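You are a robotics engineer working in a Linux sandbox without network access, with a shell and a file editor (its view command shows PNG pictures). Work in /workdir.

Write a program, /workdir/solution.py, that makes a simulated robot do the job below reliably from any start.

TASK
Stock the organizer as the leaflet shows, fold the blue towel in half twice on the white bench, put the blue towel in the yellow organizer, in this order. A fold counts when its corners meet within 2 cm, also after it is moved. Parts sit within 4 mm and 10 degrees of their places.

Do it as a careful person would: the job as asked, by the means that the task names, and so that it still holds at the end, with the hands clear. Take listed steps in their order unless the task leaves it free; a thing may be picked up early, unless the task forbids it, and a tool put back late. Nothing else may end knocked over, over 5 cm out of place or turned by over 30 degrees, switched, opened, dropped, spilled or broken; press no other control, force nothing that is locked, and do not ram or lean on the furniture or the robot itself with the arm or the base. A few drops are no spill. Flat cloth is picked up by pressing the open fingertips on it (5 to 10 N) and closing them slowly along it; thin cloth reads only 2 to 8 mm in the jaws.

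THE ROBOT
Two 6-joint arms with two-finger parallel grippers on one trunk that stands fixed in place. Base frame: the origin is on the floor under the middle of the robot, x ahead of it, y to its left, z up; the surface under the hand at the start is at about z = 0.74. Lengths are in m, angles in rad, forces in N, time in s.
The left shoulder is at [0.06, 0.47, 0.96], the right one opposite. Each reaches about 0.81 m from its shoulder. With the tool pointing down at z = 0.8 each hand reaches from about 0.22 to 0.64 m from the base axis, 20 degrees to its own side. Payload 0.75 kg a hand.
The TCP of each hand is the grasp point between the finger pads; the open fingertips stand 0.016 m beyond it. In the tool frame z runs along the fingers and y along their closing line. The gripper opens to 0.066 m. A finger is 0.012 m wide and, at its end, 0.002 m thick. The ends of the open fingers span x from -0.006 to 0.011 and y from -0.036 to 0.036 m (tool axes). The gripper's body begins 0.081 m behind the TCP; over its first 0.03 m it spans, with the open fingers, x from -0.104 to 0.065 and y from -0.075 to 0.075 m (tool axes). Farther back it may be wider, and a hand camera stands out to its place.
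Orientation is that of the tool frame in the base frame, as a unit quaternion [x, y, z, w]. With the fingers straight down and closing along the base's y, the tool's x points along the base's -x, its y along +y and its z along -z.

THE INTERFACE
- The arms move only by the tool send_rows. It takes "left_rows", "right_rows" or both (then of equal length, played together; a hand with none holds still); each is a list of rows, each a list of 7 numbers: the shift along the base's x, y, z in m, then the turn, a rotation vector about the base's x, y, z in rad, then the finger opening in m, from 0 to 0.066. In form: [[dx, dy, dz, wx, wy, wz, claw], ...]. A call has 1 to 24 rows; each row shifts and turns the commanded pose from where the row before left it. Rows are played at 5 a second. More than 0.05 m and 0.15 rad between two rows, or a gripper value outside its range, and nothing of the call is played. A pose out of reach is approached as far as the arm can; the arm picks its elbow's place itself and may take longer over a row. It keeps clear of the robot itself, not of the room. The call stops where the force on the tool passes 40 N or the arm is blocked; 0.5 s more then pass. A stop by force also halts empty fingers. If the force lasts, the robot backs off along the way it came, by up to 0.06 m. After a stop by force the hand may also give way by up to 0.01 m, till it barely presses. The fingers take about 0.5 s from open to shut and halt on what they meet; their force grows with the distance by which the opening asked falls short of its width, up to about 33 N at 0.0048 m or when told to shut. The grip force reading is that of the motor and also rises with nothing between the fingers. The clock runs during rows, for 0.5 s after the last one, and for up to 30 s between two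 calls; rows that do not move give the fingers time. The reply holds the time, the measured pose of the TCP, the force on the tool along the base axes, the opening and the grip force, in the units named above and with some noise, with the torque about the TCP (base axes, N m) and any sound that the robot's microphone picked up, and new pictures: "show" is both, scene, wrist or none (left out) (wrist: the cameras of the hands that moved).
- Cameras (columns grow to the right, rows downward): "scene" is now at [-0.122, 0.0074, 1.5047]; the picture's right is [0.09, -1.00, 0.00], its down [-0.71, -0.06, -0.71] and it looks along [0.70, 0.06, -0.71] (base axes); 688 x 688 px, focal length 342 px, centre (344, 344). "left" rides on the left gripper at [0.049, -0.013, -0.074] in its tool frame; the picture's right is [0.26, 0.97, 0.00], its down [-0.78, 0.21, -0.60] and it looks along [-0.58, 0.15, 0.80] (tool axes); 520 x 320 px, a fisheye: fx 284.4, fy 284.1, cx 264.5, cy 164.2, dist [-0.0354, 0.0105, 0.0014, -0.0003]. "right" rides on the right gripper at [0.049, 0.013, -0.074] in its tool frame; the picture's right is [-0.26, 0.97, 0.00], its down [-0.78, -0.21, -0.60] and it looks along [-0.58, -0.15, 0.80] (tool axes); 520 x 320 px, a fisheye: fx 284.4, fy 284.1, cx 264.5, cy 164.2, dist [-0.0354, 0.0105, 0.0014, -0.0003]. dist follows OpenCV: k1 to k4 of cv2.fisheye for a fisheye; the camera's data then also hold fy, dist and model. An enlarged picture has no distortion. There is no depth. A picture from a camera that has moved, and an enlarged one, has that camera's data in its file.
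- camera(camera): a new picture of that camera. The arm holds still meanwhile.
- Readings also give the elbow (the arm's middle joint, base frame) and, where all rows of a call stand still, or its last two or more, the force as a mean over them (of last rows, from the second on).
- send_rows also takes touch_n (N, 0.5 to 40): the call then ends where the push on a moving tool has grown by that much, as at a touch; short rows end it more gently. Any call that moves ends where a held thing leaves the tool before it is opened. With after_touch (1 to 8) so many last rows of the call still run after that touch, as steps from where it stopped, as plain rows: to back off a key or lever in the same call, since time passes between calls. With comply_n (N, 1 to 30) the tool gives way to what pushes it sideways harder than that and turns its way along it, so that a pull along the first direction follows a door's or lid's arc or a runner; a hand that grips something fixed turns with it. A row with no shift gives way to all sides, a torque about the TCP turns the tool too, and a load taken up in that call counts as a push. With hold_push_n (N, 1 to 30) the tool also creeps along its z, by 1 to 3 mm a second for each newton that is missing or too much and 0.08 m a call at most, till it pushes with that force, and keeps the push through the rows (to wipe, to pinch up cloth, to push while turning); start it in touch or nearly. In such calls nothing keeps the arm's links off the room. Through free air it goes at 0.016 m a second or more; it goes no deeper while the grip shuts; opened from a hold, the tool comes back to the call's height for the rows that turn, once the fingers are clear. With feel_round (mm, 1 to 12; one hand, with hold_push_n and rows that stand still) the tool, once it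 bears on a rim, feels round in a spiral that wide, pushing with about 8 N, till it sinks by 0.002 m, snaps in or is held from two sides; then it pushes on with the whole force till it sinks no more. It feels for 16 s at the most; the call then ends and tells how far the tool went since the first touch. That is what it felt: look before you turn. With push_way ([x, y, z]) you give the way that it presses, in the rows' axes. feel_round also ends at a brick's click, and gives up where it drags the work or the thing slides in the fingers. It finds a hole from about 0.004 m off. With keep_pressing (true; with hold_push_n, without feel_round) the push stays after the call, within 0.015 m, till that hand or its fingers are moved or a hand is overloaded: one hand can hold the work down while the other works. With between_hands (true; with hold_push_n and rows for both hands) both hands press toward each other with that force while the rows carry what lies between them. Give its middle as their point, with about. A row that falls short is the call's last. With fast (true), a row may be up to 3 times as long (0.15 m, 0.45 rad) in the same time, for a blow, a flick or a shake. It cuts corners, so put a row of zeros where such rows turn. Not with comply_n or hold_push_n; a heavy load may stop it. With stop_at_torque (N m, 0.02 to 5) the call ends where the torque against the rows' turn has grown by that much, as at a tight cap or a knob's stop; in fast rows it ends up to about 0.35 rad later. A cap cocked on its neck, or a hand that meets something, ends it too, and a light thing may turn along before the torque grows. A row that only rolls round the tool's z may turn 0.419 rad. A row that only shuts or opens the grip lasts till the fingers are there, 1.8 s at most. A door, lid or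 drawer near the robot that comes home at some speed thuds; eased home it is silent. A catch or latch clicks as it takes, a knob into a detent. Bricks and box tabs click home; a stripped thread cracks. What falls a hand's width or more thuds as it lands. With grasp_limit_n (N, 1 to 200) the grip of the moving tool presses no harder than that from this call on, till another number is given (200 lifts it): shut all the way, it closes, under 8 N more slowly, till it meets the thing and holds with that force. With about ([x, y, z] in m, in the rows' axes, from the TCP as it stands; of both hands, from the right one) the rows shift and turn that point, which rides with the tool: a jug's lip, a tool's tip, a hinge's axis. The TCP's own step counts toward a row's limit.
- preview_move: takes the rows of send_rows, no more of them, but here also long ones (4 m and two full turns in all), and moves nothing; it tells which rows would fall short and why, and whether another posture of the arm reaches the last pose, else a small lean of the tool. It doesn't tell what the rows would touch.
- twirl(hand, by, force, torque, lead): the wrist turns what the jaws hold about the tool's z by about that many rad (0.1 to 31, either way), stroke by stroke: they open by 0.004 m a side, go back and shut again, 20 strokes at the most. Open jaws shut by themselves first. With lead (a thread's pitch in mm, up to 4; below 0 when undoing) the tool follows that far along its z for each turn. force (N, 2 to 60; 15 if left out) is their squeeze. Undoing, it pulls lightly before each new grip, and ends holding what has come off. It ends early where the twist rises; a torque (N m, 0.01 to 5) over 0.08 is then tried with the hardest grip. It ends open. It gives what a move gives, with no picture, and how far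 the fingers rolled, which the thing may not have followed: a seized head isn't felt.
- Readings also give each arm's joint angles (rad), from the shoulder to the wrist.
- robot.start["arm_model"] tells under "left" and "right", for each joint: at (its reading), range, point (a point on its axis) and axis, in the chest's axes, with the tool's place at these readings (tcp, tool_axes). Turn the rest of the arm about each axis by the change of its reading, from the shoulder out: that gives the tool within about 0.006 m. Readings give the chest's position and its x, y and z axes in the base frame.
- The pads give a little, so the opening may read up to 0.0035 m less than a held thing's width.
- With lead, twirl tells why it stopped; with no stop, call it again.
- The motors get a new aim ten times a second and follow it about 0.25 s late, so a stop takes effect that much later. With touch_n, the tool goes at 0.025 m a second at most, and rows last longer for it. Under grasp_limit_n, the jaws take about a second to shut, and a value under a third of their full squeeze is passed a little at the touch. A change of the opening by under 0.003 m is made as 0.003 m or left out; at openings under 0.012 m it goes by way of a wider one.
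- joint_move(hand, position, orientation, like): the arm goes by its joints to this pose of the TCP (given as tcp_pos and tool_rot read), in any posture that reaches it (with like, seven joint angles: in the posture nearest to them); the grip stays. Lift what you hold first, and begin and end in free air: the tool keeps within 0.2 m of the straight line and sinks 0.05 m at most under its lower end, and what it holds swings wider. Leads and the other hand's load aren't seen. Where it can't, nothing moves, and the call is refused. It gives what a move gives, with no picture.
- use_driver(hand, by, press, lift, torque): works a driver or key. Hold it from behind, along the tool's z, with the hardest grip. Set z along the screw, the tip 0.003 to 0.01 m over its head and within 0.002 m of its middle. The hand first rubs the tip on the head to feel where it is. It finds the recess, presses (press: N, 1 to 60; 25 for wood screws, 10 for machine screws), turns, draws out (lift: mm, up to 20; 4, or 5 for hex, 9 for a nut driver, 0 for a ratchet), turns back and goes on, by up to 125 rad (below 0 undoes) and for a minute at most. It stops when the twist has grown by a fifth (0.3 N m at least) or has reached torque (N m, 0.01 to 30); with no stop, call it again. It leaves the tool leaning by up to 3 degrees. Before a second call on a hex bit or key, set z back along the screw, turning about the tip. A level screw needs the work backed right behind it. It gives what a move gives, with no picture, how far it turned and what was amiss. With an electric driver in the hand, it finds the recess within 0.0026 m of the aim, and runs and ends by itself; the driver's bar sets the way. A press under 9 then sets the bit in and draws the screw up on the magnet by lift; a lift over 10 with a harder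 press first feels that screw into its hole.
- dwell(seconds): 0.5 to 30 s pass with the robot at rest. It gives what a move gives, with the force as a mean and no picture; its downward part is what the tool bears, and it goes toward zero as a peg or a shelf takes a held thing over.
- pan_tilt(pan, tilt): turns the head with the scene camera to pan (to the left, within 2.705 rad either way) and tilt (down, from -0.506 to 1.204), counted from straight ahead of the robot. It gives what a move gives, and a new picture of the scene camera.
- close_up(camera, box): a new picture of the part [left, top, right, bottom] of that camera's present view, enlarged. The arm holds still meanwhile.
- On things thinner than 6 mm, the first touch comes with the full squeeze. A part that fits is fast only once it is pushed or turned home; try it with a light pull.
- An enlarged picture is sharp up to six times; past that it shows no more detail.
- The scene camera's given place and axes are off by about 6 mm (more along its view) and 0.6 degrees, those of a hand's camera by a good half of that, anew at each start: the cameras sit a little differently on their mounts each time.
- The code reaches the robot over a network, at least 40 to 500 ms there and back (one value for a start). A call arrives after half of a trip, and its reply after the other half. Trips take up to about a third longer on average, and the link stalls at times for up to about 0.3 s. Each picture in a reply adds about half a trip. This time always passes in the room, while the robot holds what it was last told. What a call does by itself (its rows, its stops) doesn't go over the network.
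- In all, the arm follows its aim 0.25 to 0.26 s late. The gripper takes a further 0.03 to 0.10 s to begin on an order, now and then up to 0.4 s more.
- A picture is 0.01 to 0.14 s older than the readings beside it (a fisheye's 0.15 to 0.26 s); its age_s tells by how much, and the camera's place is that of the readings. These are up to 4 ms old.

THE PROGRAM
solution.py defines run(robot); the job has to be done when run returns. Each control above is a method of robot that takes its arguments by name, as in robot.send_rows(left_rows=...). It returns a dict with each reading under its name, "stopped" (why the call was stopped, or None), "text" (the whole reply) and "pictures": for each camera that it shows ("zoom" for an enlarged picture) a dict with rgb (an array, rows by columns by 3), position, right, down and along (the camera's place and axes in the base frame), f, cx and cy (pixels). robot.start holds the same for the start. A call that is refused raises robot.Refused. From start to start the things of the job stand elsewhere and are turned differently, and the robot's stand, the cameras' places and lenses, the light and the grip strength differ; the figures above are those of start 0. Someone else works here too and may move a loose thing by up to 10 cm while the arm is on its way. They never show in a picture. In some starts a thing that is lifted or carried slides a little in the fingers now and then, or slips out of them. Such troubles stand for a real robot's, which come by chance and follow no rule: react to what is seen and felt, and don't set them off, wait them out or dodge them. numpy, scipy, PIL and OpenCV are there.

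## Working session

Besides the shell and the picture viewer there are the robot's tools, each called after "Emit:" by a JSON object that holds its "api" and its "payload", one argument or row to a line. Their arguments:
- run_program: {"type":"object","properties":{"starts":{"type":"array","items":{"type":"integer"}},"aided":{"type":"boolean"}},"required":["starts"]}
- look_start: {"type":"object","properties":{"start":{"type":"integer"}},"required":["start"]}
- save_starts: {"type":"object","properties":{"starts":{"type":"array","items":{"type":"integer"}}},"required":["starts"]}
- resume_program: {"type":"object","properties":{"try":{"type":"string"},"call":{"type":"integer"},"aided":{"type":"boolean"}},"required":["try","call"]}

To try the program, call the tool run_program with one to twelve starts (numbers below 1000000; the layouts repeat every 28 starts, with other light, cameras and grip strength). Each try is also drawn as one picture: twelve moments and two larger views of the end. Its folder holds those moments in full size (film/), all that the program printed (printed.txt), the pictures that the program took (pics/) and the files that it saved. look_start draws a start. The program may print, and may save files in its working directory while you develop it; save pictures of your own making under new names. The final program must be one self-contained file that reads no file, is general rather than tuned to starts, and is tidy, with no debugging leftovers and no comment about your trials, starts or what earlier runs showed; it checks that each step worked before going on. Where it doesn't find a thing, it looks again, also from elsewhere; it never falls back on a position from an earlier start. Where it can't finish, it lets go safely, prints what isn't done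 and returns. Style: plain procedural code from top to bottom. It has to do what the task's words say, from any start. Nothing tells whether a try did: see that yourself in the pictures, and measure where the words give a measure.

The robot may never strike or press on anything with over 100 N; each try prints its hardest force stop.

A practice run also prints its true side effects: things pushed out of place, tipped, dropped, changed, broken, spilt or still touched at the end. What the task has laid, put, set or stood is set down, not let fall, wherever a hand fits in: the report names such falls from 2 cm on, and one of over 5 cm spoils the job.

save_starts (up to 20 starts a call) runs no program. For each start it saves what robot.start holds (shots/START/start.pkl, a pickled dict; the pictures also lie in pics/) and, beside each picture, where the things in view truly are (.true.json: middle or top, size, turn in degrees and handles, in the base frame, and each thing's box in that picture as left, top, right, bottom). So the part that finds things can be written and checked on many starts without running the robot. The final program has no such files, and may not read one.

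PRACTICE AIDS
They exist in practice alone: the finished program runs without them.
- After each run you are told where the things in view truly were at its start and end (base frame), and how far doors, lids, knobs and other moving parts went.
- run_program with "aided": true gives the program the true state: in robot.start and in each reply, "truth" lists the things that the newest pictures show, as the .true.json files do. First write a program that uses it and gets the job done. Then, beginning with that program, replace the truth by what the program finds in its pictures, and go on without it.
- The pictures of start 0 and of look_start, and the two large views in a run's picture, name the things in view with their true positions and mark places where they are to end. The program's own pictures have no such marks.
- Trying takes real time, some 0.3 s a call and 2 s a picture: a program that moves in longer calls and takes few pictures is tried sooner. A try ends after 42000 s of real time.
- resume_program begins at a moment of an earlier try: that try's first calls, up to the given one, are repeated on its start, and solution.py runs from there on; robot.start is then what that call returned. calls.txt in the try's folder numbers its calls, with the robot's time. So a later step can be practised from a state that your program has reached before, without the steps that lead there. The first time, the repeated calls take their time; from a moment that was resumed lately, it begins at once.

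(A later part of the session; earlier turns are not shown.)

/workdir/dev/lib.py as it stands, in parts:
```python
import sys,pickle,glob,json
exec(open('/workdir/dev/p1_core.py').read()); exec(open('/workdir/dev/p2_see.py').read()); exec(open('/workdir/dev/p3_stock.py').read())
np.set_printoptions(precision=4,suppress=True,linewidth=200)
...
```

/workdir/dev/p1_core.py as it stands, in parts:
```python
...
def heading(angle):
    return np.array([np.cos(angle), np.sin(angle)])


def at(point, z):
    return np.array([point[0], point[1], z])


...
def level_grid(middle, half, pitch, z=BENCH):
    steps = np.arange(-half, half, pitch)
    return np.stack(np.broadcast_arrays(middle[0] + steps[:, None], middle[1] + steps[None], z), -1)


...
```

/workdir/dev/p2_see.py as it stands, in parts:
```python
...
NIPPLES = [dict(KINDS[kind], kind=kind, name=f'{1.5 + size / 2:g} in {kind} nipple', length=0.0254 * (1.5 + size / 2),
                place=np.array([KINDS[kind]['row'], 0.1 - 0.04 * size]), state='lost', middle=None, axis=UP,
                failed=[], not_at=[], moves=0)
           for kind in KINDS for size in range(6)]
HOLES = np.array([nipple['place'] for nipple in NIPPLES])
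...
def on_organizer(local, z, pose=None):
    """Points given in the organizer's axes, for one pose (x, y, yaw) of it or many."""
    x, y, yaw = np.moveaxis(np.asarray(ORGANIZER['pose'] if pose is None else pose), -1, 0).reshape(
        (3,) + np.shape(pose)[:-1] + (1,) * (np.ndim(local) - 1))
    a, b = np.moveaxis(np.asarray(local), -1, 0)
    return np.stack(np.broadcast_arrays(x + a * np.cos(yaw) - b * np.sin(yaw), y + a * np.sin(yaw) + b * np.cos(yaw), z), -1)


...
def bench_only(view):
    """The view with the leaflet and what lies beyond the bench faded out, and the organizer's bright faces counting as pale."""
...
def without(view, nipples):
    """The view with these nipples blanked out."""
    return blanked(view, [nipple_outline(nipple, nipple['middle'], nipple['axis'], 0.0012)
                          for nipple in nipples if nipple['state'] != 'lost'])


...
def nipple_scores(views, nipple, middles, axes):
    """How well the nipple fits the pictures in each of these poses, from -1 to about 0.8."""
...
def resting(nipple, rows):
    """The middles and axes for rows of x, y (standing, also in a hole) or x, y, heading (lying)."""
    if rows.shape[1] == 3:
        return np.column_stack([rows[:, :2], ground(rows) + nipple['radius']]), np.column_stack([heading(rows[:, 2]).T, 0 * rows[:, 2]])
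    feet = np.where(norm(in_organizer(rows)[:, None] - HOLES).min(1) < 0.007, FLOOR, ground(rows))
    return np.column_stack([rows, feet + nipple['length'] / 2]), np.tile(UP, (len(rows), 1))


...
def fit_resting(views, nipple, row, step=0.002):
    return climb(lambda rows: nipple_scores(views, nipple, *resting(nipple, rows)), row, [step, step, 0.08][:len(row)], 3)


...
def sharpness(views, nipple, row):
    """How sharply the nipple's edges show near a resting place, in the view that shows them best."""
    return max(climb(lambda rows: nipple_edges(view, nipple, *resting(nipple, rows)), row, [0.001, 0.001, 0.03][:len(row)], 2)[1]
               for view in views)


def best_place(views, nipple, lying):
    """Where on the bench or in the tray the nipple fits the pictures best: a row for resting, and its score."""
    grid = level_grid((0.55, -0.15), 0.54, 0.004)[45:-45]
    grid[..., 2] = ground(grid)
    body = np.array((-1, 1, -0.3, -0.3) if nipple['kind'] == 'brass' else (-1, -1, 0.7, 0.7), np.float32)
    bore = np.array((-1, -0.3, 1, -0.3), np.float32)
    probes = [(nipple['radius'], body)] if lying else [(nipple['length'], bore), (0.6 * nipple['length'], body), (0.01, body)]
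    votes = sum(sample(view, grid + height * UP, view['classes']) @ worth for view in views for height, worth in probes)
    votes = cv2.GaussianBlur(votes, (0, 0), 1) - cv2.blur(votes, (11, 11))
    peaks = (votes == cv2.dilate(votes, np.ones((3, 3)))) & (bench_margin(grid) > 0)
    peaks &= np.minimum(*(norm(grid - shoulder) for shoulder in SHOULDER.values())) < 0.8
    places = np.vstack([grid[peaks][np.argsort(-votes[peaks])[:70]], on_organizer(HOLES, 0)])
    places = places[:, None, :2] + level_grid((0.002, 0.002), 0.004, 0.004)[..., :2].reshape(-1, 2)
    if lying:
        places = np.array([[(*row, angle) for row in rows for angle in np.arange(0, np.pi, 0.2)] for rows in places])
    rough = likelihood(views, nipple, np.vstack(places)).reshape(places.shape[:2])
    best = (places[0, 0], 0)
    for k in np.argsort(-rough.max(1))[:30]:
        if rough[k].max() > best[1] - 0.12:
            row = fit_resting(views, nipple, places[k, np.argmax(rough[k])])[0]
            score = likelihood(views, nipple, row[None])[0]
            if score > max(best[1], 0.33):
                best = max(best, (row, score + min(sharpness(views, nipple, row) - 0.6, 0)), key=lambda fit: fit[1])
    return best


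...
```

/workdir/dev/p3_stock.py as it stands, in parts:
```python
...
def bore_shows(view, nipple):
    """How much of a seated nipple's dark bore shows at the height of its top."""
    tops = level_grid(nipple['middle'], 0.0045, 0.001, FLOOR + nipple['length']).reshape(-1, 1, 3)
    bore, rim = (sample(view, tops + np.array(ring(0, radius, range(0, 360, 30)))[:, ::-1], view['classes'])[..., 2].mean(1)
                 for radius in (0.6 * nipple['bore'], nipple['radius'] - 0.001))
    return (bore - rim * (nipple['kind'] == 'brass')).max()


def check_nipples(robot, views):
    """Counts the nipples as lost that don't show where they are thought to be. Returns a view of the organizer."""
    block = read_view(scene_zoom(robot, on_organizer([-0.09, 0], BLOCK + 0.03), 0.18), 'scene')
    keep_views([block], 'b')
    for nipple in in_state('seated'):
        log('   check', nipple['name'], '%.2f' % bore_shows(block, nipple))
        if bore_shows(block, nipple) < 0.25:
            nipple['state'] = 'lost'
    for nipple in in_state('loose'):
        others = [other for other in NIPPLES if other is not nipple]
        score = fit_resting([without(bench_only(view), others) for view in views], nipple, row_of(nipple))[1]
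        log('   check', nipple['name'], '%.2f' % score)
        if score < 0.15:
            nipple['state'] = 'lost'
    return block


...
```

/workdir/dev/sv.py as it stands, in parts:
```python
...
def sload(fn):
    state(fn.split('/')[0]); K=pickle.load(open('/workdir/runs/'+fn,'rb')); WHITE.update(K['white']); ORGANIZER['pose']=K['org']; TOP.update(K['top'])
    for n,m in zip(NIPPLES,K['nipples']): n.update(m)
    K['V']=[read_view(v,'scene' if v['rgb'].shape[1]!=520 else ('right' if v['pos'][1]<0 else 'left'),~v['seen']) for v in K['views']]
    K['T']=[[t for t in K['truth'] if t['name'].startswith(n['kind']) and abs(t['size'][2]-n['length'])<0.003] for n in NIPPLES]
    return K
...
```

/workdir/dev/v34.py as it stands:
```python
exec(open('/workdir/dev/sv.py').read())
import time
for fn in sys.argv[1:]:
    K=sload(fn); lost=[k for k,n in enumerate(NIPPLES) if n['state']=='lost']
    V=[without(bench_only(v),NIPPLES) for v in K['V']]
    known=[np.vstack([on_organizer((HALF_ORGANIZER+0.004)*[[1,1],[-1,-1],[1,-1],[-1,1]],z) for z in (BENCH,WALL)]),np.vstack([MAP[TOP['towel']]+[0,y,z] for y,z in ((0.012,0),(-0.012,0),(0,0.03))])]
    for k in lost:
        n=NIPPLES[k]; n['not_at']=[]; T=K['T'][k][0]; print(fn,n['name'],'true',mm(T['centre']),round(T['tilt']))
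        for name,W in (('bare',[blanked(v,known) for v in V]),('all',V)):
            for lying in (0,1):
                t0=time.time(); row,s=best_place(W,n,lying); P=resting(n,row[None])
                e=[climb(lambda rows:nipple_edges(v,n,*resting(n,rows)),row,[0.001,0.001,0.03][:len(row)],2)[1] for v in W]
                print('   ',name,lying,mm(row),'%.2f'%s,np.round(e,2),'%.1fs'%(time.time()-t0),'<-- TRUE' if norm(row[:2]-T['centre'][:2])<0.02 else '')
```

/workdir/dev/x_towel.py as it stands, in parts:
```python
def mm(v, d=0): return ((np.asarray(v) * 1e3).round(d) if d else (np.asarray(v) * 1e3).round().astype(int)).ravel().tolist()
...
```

View /workdir/view/a.png

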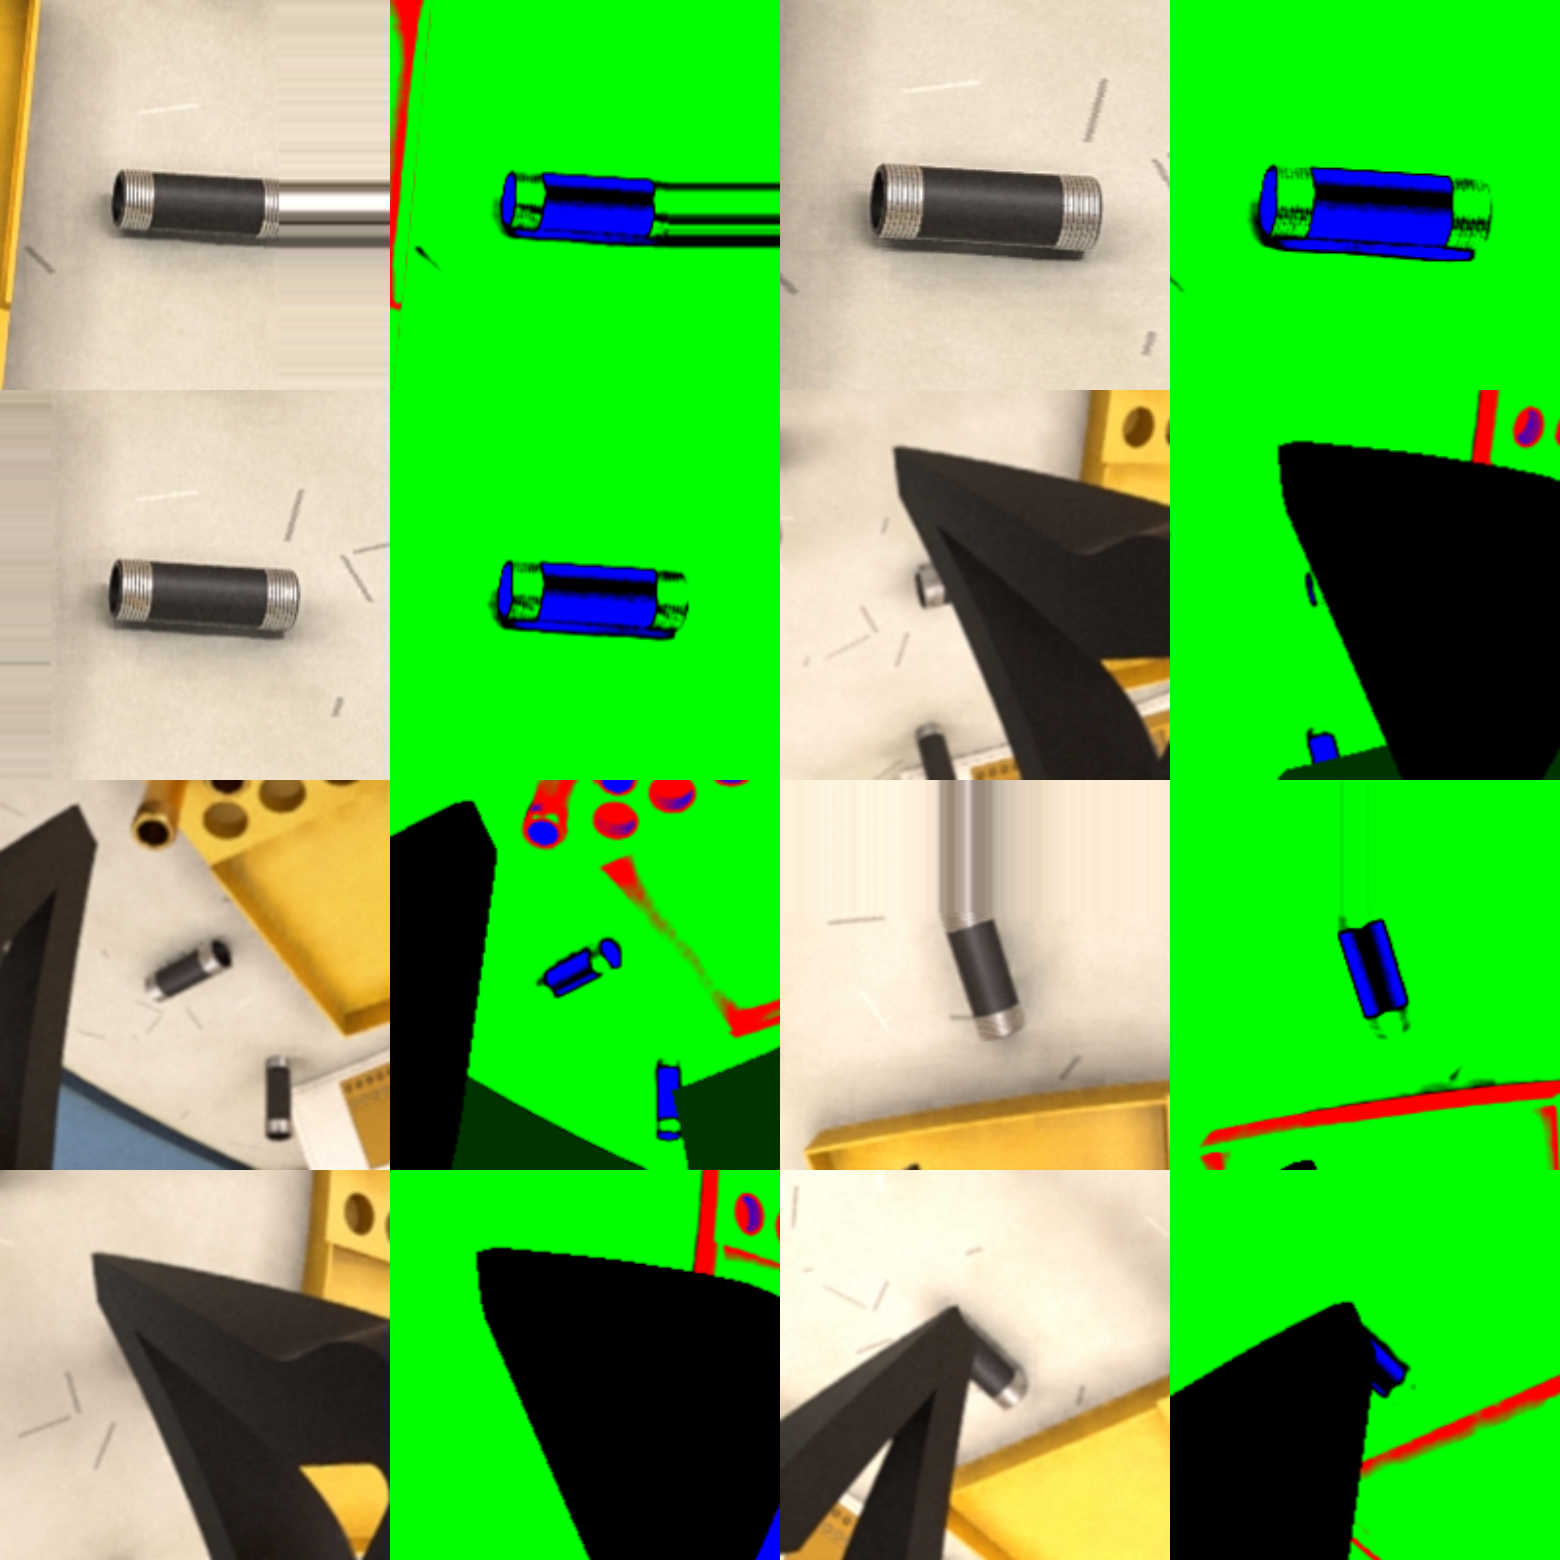

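```bash
cd /workdir; cat > dev/v39.py <<'E'
exec(open('/workdir/dev/sv.py').read())
import time
if os.environ.get('X'): exec(open(os.environ['X']).read())
for fn in sys.argv[1:]:
    try: K=sload(fn)
    except Exception as e: continue
    V=[bench_only(v) for v in K['V']]
    for k,n in enumerate(NIPPLES):
        if not K['T'][k] or K['T'][k][0]['tilt']<60 or K['T'][k][0]['centre'][2]<0.7: continue
        c=np.array(K['T'][k][0]['centre']); W=[without(v,[m for m in NIPPLES if m is not n]) for v in V]
        rows=np.array([(c[0]+x,c[1]+y,a) for x in np.arange(-.012,.013,.004) for y in np.arange(-.012,.013,.004) for a in np.arange(0,np.pi,.2)])
        r=rows[np.argmax(nipple_scores(W,n,*resting(n,rows)))]; r,s=fit_resting(W,n,r)
        print(fn,n['name'],n['state'],mm(c),mm(r),'%.2f sharp %.2f'%(s,sharpness(W,n,r)),np.round([nipple_scores([w],n,*resting(n,r[None]))[0] for w in W][:8],2))
E
cd runs; F=$(ls 11[3-6]_start*/s0*.pkl); cd ..; python3 dev/v39.py $F 2>&1 | cut -c1-200
```

```text
Traceback (most recent call last):
  File "/workdir/dev/v39.py", line 3, in <module>
    if os.environ.get('X'): exec(open(os.environ['X']).read())
       ^^
NameError: name 'os' is not defined. Did you forget to import 'os'?
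```

```bash
cd /workdir; sed -i 's/^import time/import time,os/' dev/v39.py; cd runs; F=$(ls 11[3-6]_start*/s0*.pkl); cd ..; python3 dev/v39.py $F 2>&1 | cut -c1-200
```

```text
116_start1/s013.pkl 3.5 in brass nipple lost [523, -314, 751] [514, -316, 260] 0.85 sharp 0.51 [0.   0.86 0.84 0.  ]
116_start1/s013.pkl 4 in brass nipple loose [574, -362, 751] [565, -364, 2700] 0.76 sharp 0.48 [0.   0.75 0.76 0.  ]
116_start1/s014.pkl 3.5 in brass nipple loose [523, -314, 751] [514, -316, 260] 0.86 sharp 0.51 [0.   0.86 0.84 0.   0.82]
116_start1/s014.pkl 4 in brass nipple lost [574, -362, 751] [565, -364, 2700] 0.70 sharp 0.48 [0.   0.76 0.75 0.   0.58]
116_start1/s040.pkl 4 in brass nipple seated [322, -164, 795] [312, -156, 2800] 0.20 sharp 0.50 [0.11 0.22 0.28 0.14 0.  ]
116_start10/s032.pkl 3.5 in black nipple loose [462, -352, 753] [458, -357, -20] 0.54 sharp 0.55 [0.   0.71 0.53 0.   0.63 0.   0.   0.  ]
116_start11/s033.pkl 3 in black nipple lost [536, -237, 753] [530, -240, 1620] 0.41 sharp 0.59 [0.48 0.44 0.45 0.22 0.02 0.   0.45 0.26]
116_start11/s043.pkl 3 in black nipple lost [536, -237, 753] [528, -240, 1620] 0.52 sharp 0.60 [0.53 0.48 0.5  0.26]
116_start20/s009.pkl 2.5 in brass nipple lost [482, -136, 754] [470, -142, 1380] 0.69 sharp 0.68 [0.68 0.68 0.15 0.65]
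116_start20/s021.pkl 2.5 in brass nipple lost [482, -136, 754] [469, -144, 1320] 0.41 sharp 0.53 [0.64 0.64 0.15 0.62 0.   0.   0.36 0.3 ]
116_start20/s046.pkl 2.5 in brass nipple lost [482, -137, 754] [470, -149, 1360] 0.33 sharp 0.24 [0.37 0.37 0.13 0.38 0.   0.   0.07 0.24]
116_start25/s029.pkl 2.5 in black nipple lost [516, -504, 753] [516, -499, -40] 0.67 sharp 0.56 [0.   0.68 0.67 0.  ]
```

```bash
cd /workdir; python3 - <<'E'
p='dev/p2_see.py'; s=open(p).read()
s=s.replace("""    places = np.vstack([grid[peaks][np.argsort(-votes[peaks])[:70]], on_organizer(HOLES, 0)])
    places = places[:, None, :2] + level_grid((0.002, 0.002), 0.004, 0.004)[..., :2].reshape(-1, 2)
    if lying:
        places = np.array([[(*row, angle) for row in rows for angle in np.arange(0, np.pi, 0.2)] for rows in places])
""","""    places = np.vstack([grid[peaks][np.argsort(-votes[peaks])[:70]], on_organizer(HOLES, 0)])[:, None, :2]
    if lying:
        places = at(places, 0) + [(*share * nipple['length'] * heading(angle), angle)
                                  for share in np.arange(-0.45, 0.46, 0.15) for angle in np.arange(0, np.pi, 0.2)]
    else:
        places = places + level_grid((0.002, 0.002), 0.004, 0.004)[..., :2].reshape(-1, 2)
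""")
open(p,'w').write(s)
p='dev/p3_stock.py'; s=open(p).read()
s=s.replace("if bore_shows(block, nipple) < 0.25:","if bore_shows(block, nipple) < 0.55:")
open(p,'w').write(s)
E
grep -n "^def at(" -A4 dev/p1_core.py; python3 dev/v34.py 116_start11/s033.pkl 116_start11/s043.pkl 116_start1/s013.pkl 116_start25/s029.pkl 116_start20/s009.pkl 116_start20/s046.pkl | sed 's/\[[0-9. ]*\] \([0-9.]*s\)/\1/' | grep -v " 0 \["
```

```text
62:def at(point, z):
63-    return np.array([point[0], point[1], z])
64-
65-
66-def tool(yaw, tilt=0.0):
116_start11/s033.pkl 3 in black nipple true [536, -237, 753] 90Traceback (most recent call last):
  File "/workdir/dev/v34.py", line 11, in <module>
    t0=time.time(); row,s=best_place(W,n,lying); P=resting(n,row[None])
                          ~~~~~~~~~~^^^^^^^^^^^
  File "<string>", line 374, in best_place
  File "<string>", line 63, in at
ValueError: setting an array element with a sequence. The requested array has an inhomogeneous shape after 1 dimensions. The detected shape was (3,) + inhomogeneous part.
```

```bash
cd /workdir; cat dev/p1_core.py
```

```text
import cv2
import numpy as np
from scipy.optimize import least_squares
from scipy.spatial import cKDTree
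from scipy.spatial.transform import Rotation

# ---------------------------------------------------------------- the robot and the bench

BENCH = 0.74
SHOULDER = {'left': np.array([0.06, 0.47, 0.96]), 'right': np.array([0.06, -0.47, 0.96])}
SIDE = {'left': 1, 'right': -1}
UPPER_ARM, BEND, FOREARM, HAND = np.hypot(0.0595, 0.3), np.arctan2(0.0595, 0.3), 0.3, 0.1998
REACH = 0.59                 # the farthest that the wrist is sent from the shoulder
TIP = 0.016                  # the fingertips beyond the TCP
OPEN = 0.066
DOWN = np.diag([-1.0, 1.0, -1.0])
UP = np.array([0.0, 0.0, 1.0])

# What is known of each arm (readings, friction state, calibration) and of the scene camera.
ARM = {hand: {'slack': np.zeros(6), 'grip': OPEN, 'error': np.zeros(14)} for hand in SHOULDER}
SCENE = {'error': np.zeros(6)}


class GiveUp(Exception):
    """A step can't be finished."""


# ---------------------------------------------------------------- geometry

def rot(vector):
    return Rotation.from_rotvec(vector).as_matrix()


def rot_y(angle):
    return rot(np.multiply.outer(angle, [0, 1, 0]).reshape(-1, 3)).reshape(np.shape(angle) + (3, 3))


def rot_z(angle):
    return rot(np.multiply.outer(angle, [0, 0, 1]).reshape(-1, 3)).reshape(np.shape(angle) + (3, 3))


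def norm(vectors):
    return np.linalg.norm(vectors, axis=-1)


def unit(vectors):
    return vectors / np.maximum(norm(vectors), 1e-12)[..., None]


def wrap(angle):
    return (angle + np.pi) % (2 * np.pi) - np.pi


def bearing(vector):
    return np.arctan2(vector[1], vector[0])


def heading(angle):
    return np.array([np.cos(angle), np.sin(angle)])


def at(point, z):
    return np.array([point[0], point[1], z])


def tool(yaw, tilt=0.0):
    """Fingers down, closing across the heading yaw, their tips tilted toward that heading."""
    return rot_z(yaw) @ rot_y(-tilt) @ DOWN


def turn_between(a, b):
    return Rotation.from_matrix(b @ a.T).as_rotvec()


def yaw_of(hand, pose):
    """The hand's yaw, counted so that it lies within the wrist's range round the arm's own bearing."""
    outward = bearing(pose[0] - HAND * pose[1][:, 2] - SHOULDER[hand])
    return outward + wrap(bearing(pose[1][:, 1]) - np.pi / 2 - outward)


def line(hand, start, end, step=0.035, turn=0.13):
    """Poses between two poses, without the first, with the wrist going straight."""
    wrist, swing = start[0] - HAND * start[1][:, 2], yaw_of(hand, end) - yaw_of(hand, start)
    shift, lean = end[0] - HAND * end[1][:, 2] - wrist, turn_between(start[1], rot_z(-swing) @ end[1])
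    count = max(1, int(np.ceil(max(norm(end[0] - start[0]) / step, np.hypot(swing, norm(lean)) / turn))))
    shares = np.arange(1, count + 1) / count
    turned = rot_z(swing * shares) @ rot(np.outer(shares, lean)) @ start[1]
    return list(zip(wrist + np.outer(shares, shift) + HAND * turned[..., 2], turned))


# ---------------------------------------------------------------- the arm's model

def forward(hand, q):
    upper = rot_z(q[0]) @ rot_y(q[1])
    fore = upper @ rot_y(q[2])
    axes = fore @ rot_z(q[3]) @ rot_y(q[4]) @ rot_z(q[5])
    return SHOULDER[hand] + upper @ [0.0595, 0, 0.3] + FOREARM * fore[:, 2] + HAND * axes[:, 2], axes


def inverse(hand, position, axes):
    """The joint angles for a pose, or for many."""
    wrist = position - HAND * axes[..., 2] - SHOULDER[hand]
    fold = np.arccos(np.clip((norm(wrist) ** 2 - UPPER_ARM ** 2 - FOREARM ** 2) / (2 * UPPER_ARM * FOREARM), -1, 1))
    waist = np.arctan2(wrist[..., 1], wrist[..., 0])
    pitch = (np.arctan2(norm(wrist[..., :2]), wrist[..., 2]) + fold
             - np.arctan2(FOREARM * np.sin(fold), UPPER_ARM + FOREARM * np.cos(fold)))
    rest = np.swapaxes(rot_z(waist) @ rot_y(pitch), -1, -2) @ axes
    return np.stack([waist, pitch - fold - BEND, fold + BEND, np.arctan2(rest[..., 1, 2], rest[..., 0, 2]),
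                     np.arccos(np.clip(rest[..., 2, 2], -1, 1)), np.arctan2(rest[..., 2, 1], -rest[..., 2, 0])], -1)


def reaches(hand, position, axes, reach=REACH):
    span = norm(position - HAND * axes[..., 2] - SHOULDER[hand])
    q = np.abs(inverse(hand, position, axes))
    return (0.16 < span) & (span < reach) & (q[..., 3] < 1.6) & (0.25 < q[..., 4]) & (q[..., 4] < 2.08) & (q[..., 5] < 2.9)


def joint_error(q, error):
    """How far the joints truly are from their readings: an offset each, and a sag under the arm's weight."""
    upper, fore, hand = np.sin([q[1] + BEND, q[1] + q[2], q[1] + q[2] + q[4]])
    sag = error[12:14] * [(upper + 0.7 * fore + 0.15 * hand) / 1.5 - 0.8, fore + 0.2 * hand - 1]
    return error[:6] + [0, sag[0], sag[1], 0, 0, 0]


def true_pose(hand, read, error):
    q = inverse(hand, *read)
    return forward(hand, q + joint_error(q, error))


def read_joints(hand, pose):
    """The joint readings at which the tool truly has this pose."""
    q, error = inverse(hand, *pose), ARM[hand]['error']
    return q - joint_error(q - joint_error(q, error), error)


def lead(q, slack):
    """How far the command has to run ahead of the joints, slack being the way (-1 to 1) they last went."""
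    out = UPPER_ARM * np.sin(q[1] + BEND) + FOREARM * np.sin(q[1] + q[2]) + HAND * np.sin(q[1] + q[2] + q[4])
    band = np.array([0.002, np.interp(out, [0.3, 0.4, 0.55], [0.013, 0.016, 0.02]), 0.007, 0.002, 0.002, 0.001])
    return slack * band + [0, np.interp(out, [0.35, 0.55], [0, -0.016]), 0, 0, 0, 0]


def tcp(hand):
    return true_pose(hand, ARM[hand]['read'], ARM[hand]['error'])


# ---------------------------------------------------------------- cameras

def given_camera(picture):
    camera = dict(picture, pos=np.array(picture['position']))
    camera['axes'] = np.column_stack([picture['right'], picture['down'], picture['along']])
    return camera


def scene_camera(picture, error):
    camera = given_camera(picture)
    camera.update(pos=camera['pos'] + error[:3], axes=rot(error[3:]) @ camera['axes'])
    return camera


def hand_camera(picture, hand, read, error):
    camera = given_camera(picture)
    position, axes = true_pose(hand, read, error)
    camera.update(pos=position + axes @ ((camera['pos'] - read[0]) @ read[1] + error[6:9]),
                  axes=axes @ rot(error[9:12]) @ read[1].T @ camera['axes'])
    return camera


def lens(camera, angle):
    return 1 + sum(k * angle ** (2 * i + 2) for i, k in enumerate(camera['dist']))


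def project(camera, points):
    local = (points - camera['pos']) @ camera['axes']
    if 'dist' in camera:
        radius = np.maximum(norm(local[..., :2]), 1e-9)
        angle = np.arctan2(radius, local[..., 2])
        scale = angle * lens(camera, angle) / radius
    else:
        scale = 1 / np.maximum(local[..., 2], 1e-6)
    return local[..., :2] * scale[..., None] * [camera['f'], camera.get('fy', camera['f'])] + [camera['cx'], camera['cy']]


def rays(camera, pixels):
    flat = (np.asarray(pixels) - [camera['cx'], camera['cy']]) / [camera['f'], camera.get('fy', camera['f'])]
    depth = np.ones(flat.shape[:-1])
    if 'dist' in camera:
        angle = bent = np.maximum(norm(flat), 1e-9)
        for _ in range(6):
            angle = bent / lens(camera, angle)
        depth = bent / np.tan(angle)
    return unit(np.concatenate([flat, depth[..., None]], -1)) @ camera['axes'].T


def on_level(origin, directions, z=BENCH):
    return origin + directions * ((z - origin[2]) / np.minimum(directions[..., 2], -0.05))[..., None]


def sample(camera, points, image=None, outside=0):
    """The picture's values where these points (a grid) appear in it."""
    pixels = project(camera, points).astype(np.float32)
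    return cv2.remap(camera['rgb'] if image is None else image, pixels[..., 0], pixels[..., 1], cv2.INTER_LINEAR,
                     borderValue=outside)


def level_grid(middle, half, pitch, z=BENCH):
    steps = np.arange(-half, half, pitch)
    return np.stack(np.broadcast_arrays(middle[0] + steps[:, None], middle[1] + steps[None], z), -1)


def box_around(camera, points):
    pixels = project(camera, np.asarray(points))
    size = camera['rgb'].shape[1::-1]
    low, high = np.clip(pixels.min(0), 0, np.subtract(size, 12)), np.clip(pixels.max(0), 12, size)
    return [int(low[0]), int(low[1]), int(max(high[0], low[0] + 12)), int(max(high[1], low[1] + 12))]


def scene_zoom(robot, middle, half):
    """An enlarged picture of the scene camera round a point."""
    camera = scene_camera(SCENE['picture'], SCENE['error'])
    corners = [middle + half * (a * camera['axes'][:, 0] + b * camera['axes'][:, 1]) for a in (-1, 1) for b in (-1, 1)]
    picture = note(robot.close_up(camera='scene', box=box_around(camera, corners)))['pictures']['zoom']
    return scene_camera(picture, SCENE['error'])


def hand_view(robot, hand):
    """A picture of the hand's camera, once the arm has come to rest."""
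    picture = hold_still(robot, hand, [ARM[hand]['grip']], show='wrist')['pictures'][hand]
    return hand_camera(picture, hand, ARM[hand]['read'], ARM[hand]['error'])


def mounted(camera, pose):
    """A hand's camera in the tool's axes."""
    return dict(camera, pos=(camera['pos'] - pose[0]) @ pose[1], axes=pose[1].T @ camera['axes'])


def covered(camera, clouds, margin=0):
    """The pixels that the hulls of these clouds of points cover."""
    mask = np.zeros(camera['rgb'].shape[:2], np.uint8)
    for cloud in clouds:
        cv2.fillConvexPoly(mask, cv2.convexHull(np.clip(project(camera, cloud), -2000, 3000).round().astype(np.int32)), 1)
    return cv2.dilate(mask, np.ones((2 * margin + 1,) * 2))


# ---------------------------------------------------------------- moving

def note(reply):
    for hand, arm in ARM.items():
        if hand + '_tcp_pos' in reply:
            arm['read'] = np.array(reply[hand + '_tcp_pos']), Rotation.from_quat(reply[hand + '_tool_rot']).as_matrix()
            arm['width'] = reply[hand + '_grip_width']
            arm['force'] = np.array(reply[hand + '_wrist_force'])
    return reply


def send(robot, commands, grips, **options):
    """Plays each hand's list of command poses, the first of which is where its command stands."""
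    rows = {hand: [] for hand in commands}
    for k in range(1, len(next(iter(commands.values())))):
        steps = {hand: np.r_[poses[k][0] - poses[k - 1][0], turn_between(poses[k - 1][1], poses[k][1])]
                 for hand, poses in commands.items()}
        parts = int(max(max(norm(s[:3]) / 0.049, norm(s[3:]) / 0.147) for s in steps.values()) / (3 if 'fast' in options else 1)) + 1
        if 'fast' in options and parts > 1: log('      SPLIT row', parts, [mm(s) for s in steps.values()])  #dev
        for hand, step in steps.items():
            rows[hand] += [[*map(float, step / parts), float(grips[hand][k - 1])]] * parts
    count = len(next(iter(rows.values())))
    for first in range(0, count, 24):
        asked = {hand + '_rows': rows[hand][first:first + 24] for hand in rows}
        asked.update({name: value for name, value in options.items() if name != 'show' or first + 24 >= count})
        reply = note(robot.send_rows(**asked))
        for hand in rows:
            ARM[hand]['grip'] = asked[hand + '_rows'][-1][6]
        if reply['stopped']:
            break
    return reply


def follow(robot, paths, grip=None, **options):
    """Moves each hand through its true poses, with the command leading the joints by their friction."""
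    count = max(map(len, paths.values()))
    commands, grips = {}, {}
    for hand, path in paths.items():
        arm = ARM[hand]
        q = inverse(hand, *arm['read'])
        commands[hand] = [forward(hand, q + lead(q, arm['slack']))]
        for pose in path + path[-1:] * (count - len(path)):
            before, q = q, read_joints(hand, pose)
            arm['slack'] = np.clip(arm['slack'] + (q - before) / 0.0015, -1, 1)
            commands[hand].append(forward(hand, q + lead(q, arm['slack'])))
        grips[hand] = np.broadcast_to(arm['grip'] if grip is None else grip, count)
    return send(robot, commands, grips, **options)


def move(robot, hand, position, axes, step=0.035, **options):
    return follow(robot, {hand: line(hand, tcp(hand), (np.array(position, float), axes), step)}, **options)


def move_through(robot, hand, poses, step=0.035, **options):
    path = [tcp(hand)]
    for pose in poses:
        path += line(hand, path[-1], pose, step)
    return follow(robot, {hand: path[1:]}, **options)


def settle(robot, hand, position, axes, within=0.0015, tries=3):
    """Corrects what is left of a move."""
    for _ in range(tries):
        if norm(tcp(hand)[0] - position) < within:
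            break
        move(robot, hand, position, axes)


def hold_still(robot, hand, grips, **options):
    """Rows that move only the fingers."""
    still = [ARM[hand]['read']] * (len(grips) + 1)
    return send(robot, {hand: still}, {hand: grips}, **options)


def parked(hand):
    """A pose in which the arm hides nothing of the bench from the scene camera."""
    return np.array([0.22, 0.72 * SIDE[hand], 1.02]), tool(0.7 * SIDE[hand])


# ---------------------------------------------------------------- calibration on the bench's scratches

def scratches(camera, middle, half):
    """The scratches near a point: for each its ray in the camera's axes, then numbers for its shade and direction."""
    grid = level_grid(middle, half, 0.001)
    colour = cv2.GaussianBlur(sample(camera, grid).astype(np.float32), (0, 0), 0.8) + 1
    grey = colour.mean(2)
    bare = (np.ptp(colour, axis=2) < 0.33 * colour.max(2)) & (colour[..., 2] < 1.12 * colour[..., 0]) & (grey > 20)
    if bare.sum() < 1000:
        return np.zeros((0, 6))
    bare &= grey > 0.42 * np.percentile(grey[bare], 85)
    bare &= camera['pos'][2] - BENCH > 0.5 * norm(grid - camera['pos'])
    bare = cv2.erode(bare.astype(np.uint8), np.ones((7, 7)))
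    contrast = np.log((grey + 0.5) / (cv2.medianBlur(np.clip(grey, 0, 255).astype(np.uint8), 17) + 1.0))
    found = []
    for shade, least in ((-1, 0.055), (1, 0.045)):
        count, labels, stats, _ = cv2.connectedComponentsWithStats((shade * contrast > least).astype(np.uint8))
        for label in np.flatnonzero((stats[:, 4] >= 10) & (stats[:, 4] < 250)):
            left, top, width, height = stats[label, :4]
            cells = tuple(np.add(np.nonzero(labels[top:top + height, left:left + width] == label), [[top], [left]]))
            weights = shade * contrast[cells]
            if not bare[cells].all() or weights.max() < 1.5 * least:
                continue
            spread, ways = np.linalg.eigh(np.cov(grid[cells][:, :2].T, aweights=weights))
            if spread[0] < 0.0016 ** 2:
                ray = unit((weights @ grid[cells] / weights.sum() - camera['pos']) @ camera['axes'])
                length = min(np.sqrt(12 * spread[1]), 0.015)
                found.append([*ray, 0.05 * shade, *(0.8 * length * heading(2 * bearing(ways[:, 1])))])
    return np.array(found).reshape(-1, 6)


def laid_out(camera, marks):
    """The scratches' places on the bench, followed by their shades and directions."""
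    return np.column_stack([on_level(camera['pos'], marks[:, :3] @ camera['axes'].T)[:, :2], marks[:, 3:]])


def finger_mask(pictures):
    """What stays dark in all of a hand's pictures."""
    grey = np.percentile([picture['rgb'].max(2) for picture in pictures], 70, axis=0).astype(np.float32)
    dark, light = np.percentile(grey, [12, 70])
    return cv2.GaussianBlur(grey, (0, 0), 0.6) < (dark + light) / 2


FINGER_CORNERS = np.array([[0.0072, -0.0334, TIP], [0.0072, 0.0334, TIP]])


def fingertip_pixels(camera, read, mask):
    """Where the outermost corners of the open fingers are in a hand's picture."""
    pixels, tips = np.column_stack([columns, rows]), []
    for corner in FINGER_CORNERS:
        tip, back = project(camera, read[0] + np.array([corner, corner - [0.003, 0, 0.02]]) @ read[1].T)
        near = pixels[norm(pixels - tip) < 28]
        if len(near) < 20:
            return None
        height = near @ unit(tip - back)
        tips.append(near[height > height.max() - 0.7].mean(0))
    return np.array(tips)


def rough_error(hand, views, tree):
    """The joint offsets for the turn of the hand that lays most of its scratches on the scene camera's."""
    steps = np.radians(np.arange(-7.5, 7.6, 1.5))
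    turns = Rotation.from_rotvec(np.stack(np.meshgrid(steps, steps, steps), -1).reshape(-1, 3)).as_matrix()
    score = np.zeros(len(turns))
    for picture, read, marks in views:
        camera, waist = given_camera(picture), rot_z(inverse(hand, *read)[0])
        turned = waist @ turns @ waist.T
        origins = (read[0] + turned @ (camera['pos'] - read[0]))[:, None]
        ways = np.einsum('tij,nj->tni', turned @ camera['axes'], marks[:, :3])
        places = (origins + ways * (BENCH - origins[..., 2:]) / ways[..., 2:])[..., :2]
        looks = np.broadcast_to(marks[:, 3:], (len(turns), len(marks), 3))
        score += np.exp(-0.5 * (tree.query(np.concatenate([places, looks], -1))[0] / 0.008) ** 2).sum(1)
    read = views[0][1]
    waist = rot_z(inverse(hand, *read)[0])
    best = waist @ turns[np.argmax(score)] @ waist.T
    return np.r_[inverse(hand, read[0], best @ read[1]) - inverse(hand, *read), np.zeros(8)]


def fit_errors(scene_marks, views, tips):
    """Fits the errors of the scene camera and of both arms. Returns them, and each hand's count of matches."""
    def errors(x):
        return {'scene': x[:6], 'left': x[6:20], 'right': x[20:]}

    def mapped(x):
        return laid_out(scene_camera(SCENE['picture'], x[:6]), scene_marks)

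    def seen(x):
        return np.vstack([laid_out(hand_camera(picture, hand, read, errors(x)[hand]), marks)
                          for hand in ARM for picture, read, marks in views[hand]])

    def misfit(x):
        parts = [((seen(x) - mapped(x)[nearest])[matched, :2] / 0.0012).ravel(), x / usual]
        for hand in ARM:
            if tips[hand] is not None:
                picture, read, _ = views[hand][0]
                position, axes = true_pose(hand, read, errors(x)[hand])
                corners = project(hand_camera(picture, hand, read, errors(x)[hand]), position + FINGER_CORNERS @ axes.T)
                parts.append((corners - tips[hand]).ravel() / 0.8)
        return np.concatenate(parts)

    usual = np.r_[[0.006] * 3, [0.008] * 3, np.tile([0.05] * 6 + [0.003] * 3 + [0.005] * 3 + [0.01] * 2, 2)]
    tree = cKDTree(mapped(np.zeros(6)))
    x = np.concatenate([np.zeros(6)] + [rough_error(hand, views[hand], tree) for hand in ARM])
    for gate in (0.02, 0.014, 0.01, 0.007, 0.006, 0.005):
        gaps, nearest = cKDTree(mapped(x)).query(seen(x))
        matched = gaps < gate
        x = least_squares(misfit, x, loss='soft_l1', x_scale=usual, max_nfev=6).x
    close = norm((seen(x) - mapped(x)[nearest])[:, :2]) < 0.0015
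    split = sum(len(marks) for _, _, marks in views['left'])
    return errors(x), {'left': close[:split].sum(), 'right': close[split:].sum()}


# Poses (x, y, z, yaw, tilt) from which the left and the right hand look at the bench.
SURVEY = [((0.36, 0.47, 0.93, 0.0, 0.0), (0.36, -0.36, 0.95, 0.0, 0.0)),
          ((0.52, 0.55, 0.92, 0.2, 0.0), (0.44, -0.16, 0.95, 0.8, 0.0)),
          ((0.66, 0.60, 0.92, 0.3, 0.5), (0.42, 0.03, 0.94, 0.9, 0.4)),
          ((0.76, 0.52, 0.90, 0.0, 0.7), (0.38, 0.12, 0.92, 1.5, 0.55)),
          ((0.58, 0.58, 0.93, 1.0, 0.0), (0.36, -0.02, 0.96, -0.4, 0.0)),
          ((0.41, 0.60, 0.92, 1.2, 0.0), (0.32, -0.18, 0.94, 2.2, 0.0)),
          ((0.52, 0.38, 0.96, -0.2, -0.35), (0.50, -0.22, 0.95, 1.6, 0.0)),
          ((0.59, 0.42, 0.92, -0.8, 0.0), (0.62, -0.26, 0.95, 0.4, 0.35)),
          ((0.67, 0.36, 0.94, -0.15, 0.45), (0.66, -0.42, 0.95, 0.0, 0.5)),
          ((0.52, 0.25, 0.93, 0.8, 0.0), (0.57, -0.38, 0.95, -0.8, 0.0)),
          ((0.42, 0.12, 0.94, -0.8, 0.0), (0.50, -0.38, 0.97, 0.2, -0.35)),
          ((0.42, -0.03, 0.94, -0.9, 0.4), (0.45, -0.45, 0.95, -1.4, 0.0)),
          ((0.36, 0.30, 0.93, -1.6, 0.0), (0.38, -0.30, 0.95, 1.2, 0.0))]


def calibrate(robot):
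    """Finds how far the arms and the cameras are from where they are read."""
    follow(robot, {hand: line(hand, tcp(hand), parked(hand), 0.045) for hand in ARM})
    SCENE['picture'] = note(robot.pan_tilt(pan=0.08, tilt=0.85))['pictures']['scene']
    SCENE['bench'] = [scene_zoom(robot, np.array([0.55, y, BENCH]), 0.31) for y in (0.5, 0.05, -0.38)]
    scene_marks = np.vstack([scratches(camera, (0.58, y), 0.38) for camera, y in zip(SCENE['bench'], (0.5, 0.05, -0.38))])
    views = {hand: [] for hand in ARM}
    for shift in ([0, 0, 0], [-0.03, 0.04, 0.02], [-0.05, 0, 0]):
        for poses in SURVEY:
            goals = {hand: (np.add(pose[:3], shift), tool(*pose[3:])) for hand, pose in zip(ARM, poses)}
            follow(robot, {hand: line(hand, tcp(hand), goals[hand], 0.045) for hand in ARM})
            pictures = send(robot, {hand: [ARM[hand]['read']] * 2 for hand in ARM}, {hand: [OPEN] for hand in ARM},
                            show='wrist')['pictures']
            for hand in ARM:
                camera = given_camera(pictures[hand])
                marks = scratches(camera, camera['pos'] + 0.15 * camera['axes'][:, 2], 0.36)
                views[hand].append((pictures[hand], ARM[hand]['read'], marks))
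        tips = {}
        for hand in ARM:
            ARM[hand]['fingers'] = finger_mask([view[0] for view in views[hand]])
            tips[hand] = fingertip_pixels(given_camera(views[hand][0][0]), views[hand][0][1], ARM[hand]['fingers'])
        errors, matches = fit_errors(scene_marks, views, tips)
        if min(matches.values()) >= 30:
            break
    else:
        raise GiveUp('the hands could not be located over the bench')
    SCENE['error'] = errors['scene']
    SCENE['bench'] = [scene_camera(camera, SCENE['error']) for camera in SCENE['bench']]
    for hand in ARM:
        ARM[hand]['error'] = errors[hand]
        ARM[hand]['camera'] = mounted(hand_view(robot, hand), tcp(hand))
    return {hand: [hand_camera(picture, hand, read, errors[hand]) for picture, read, _ in views[hand]] for hand in ARM}
```

```bash
cd /workdir; sed -i 's/        places = at(places, 0) + \[(\*share \* nipple/        places = places @ np.eye(2, 3) + [(*share * nipple/; s/^                                  for share in np.arange(-0.45/                                          for share in np.arange(-0.45/' dev/p2_see.py; python3 dev/v34.py 116_start11/s033.pkl 116_start11/s043.pkl 116_start1/s013.pkl 116_start25/s029.pkl 116_start20/s009.pkl 116_start20/s046.pkl | sed 's/\[[0-9. ]*\] \([0-9.]*s\)/\1/' | grep -v " 0 \["
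```

```text
116_start11/s033.pkl 3 in black nipple true [536, -237, 753] 90
    bare 1 [530, -240, 1620] 0.42 2.4s <-- TRUE
    all 1 [530, -240, 1620] 0.41 2.5s <-- TRUE
116_start11/s043.pkl 3 in black nipple true [536, -237, 753] 90
    bare 1 [528, -239, 1620] 0.51 0.3s <-- TRUE
    all 1 [528, -239, 1620] 0.51 0.4s <-- TRUE
116_start1/s013.pkl 3.5 in brass nipple true [523, -314, 751] 90
    bare 1 [514, -316, 260] 0.77 0.3s <-- TRUE
    all 1 [514, -316, 260] 0.77 0.3s <-- TRUE
116_start25/s029.pkl 2.5 in black nipple true [516, -504, 753] 90
    bare 1 [516, -499, -40] 0.64 0.3s <-- TRUE
    all 1 [516, -499, -40] 0.64 0.3s <-- TRUE
116_start20/s009.pkl 2.5 in brass nipple true [482, -136, 754] 90
    bare 1 [637, -234, 0] 0.00 0.5s 
    all 1 [664, -204, 1320] 0.67 0.5s 
116_start20/s046.pkl 2.5 in brass nipple true [482, -137, 754] 90
    bare 1 [502, -180, -320] 0.02 1.8s 
    all 1 [381, -75, 1280] 0.36 3.4s 
```

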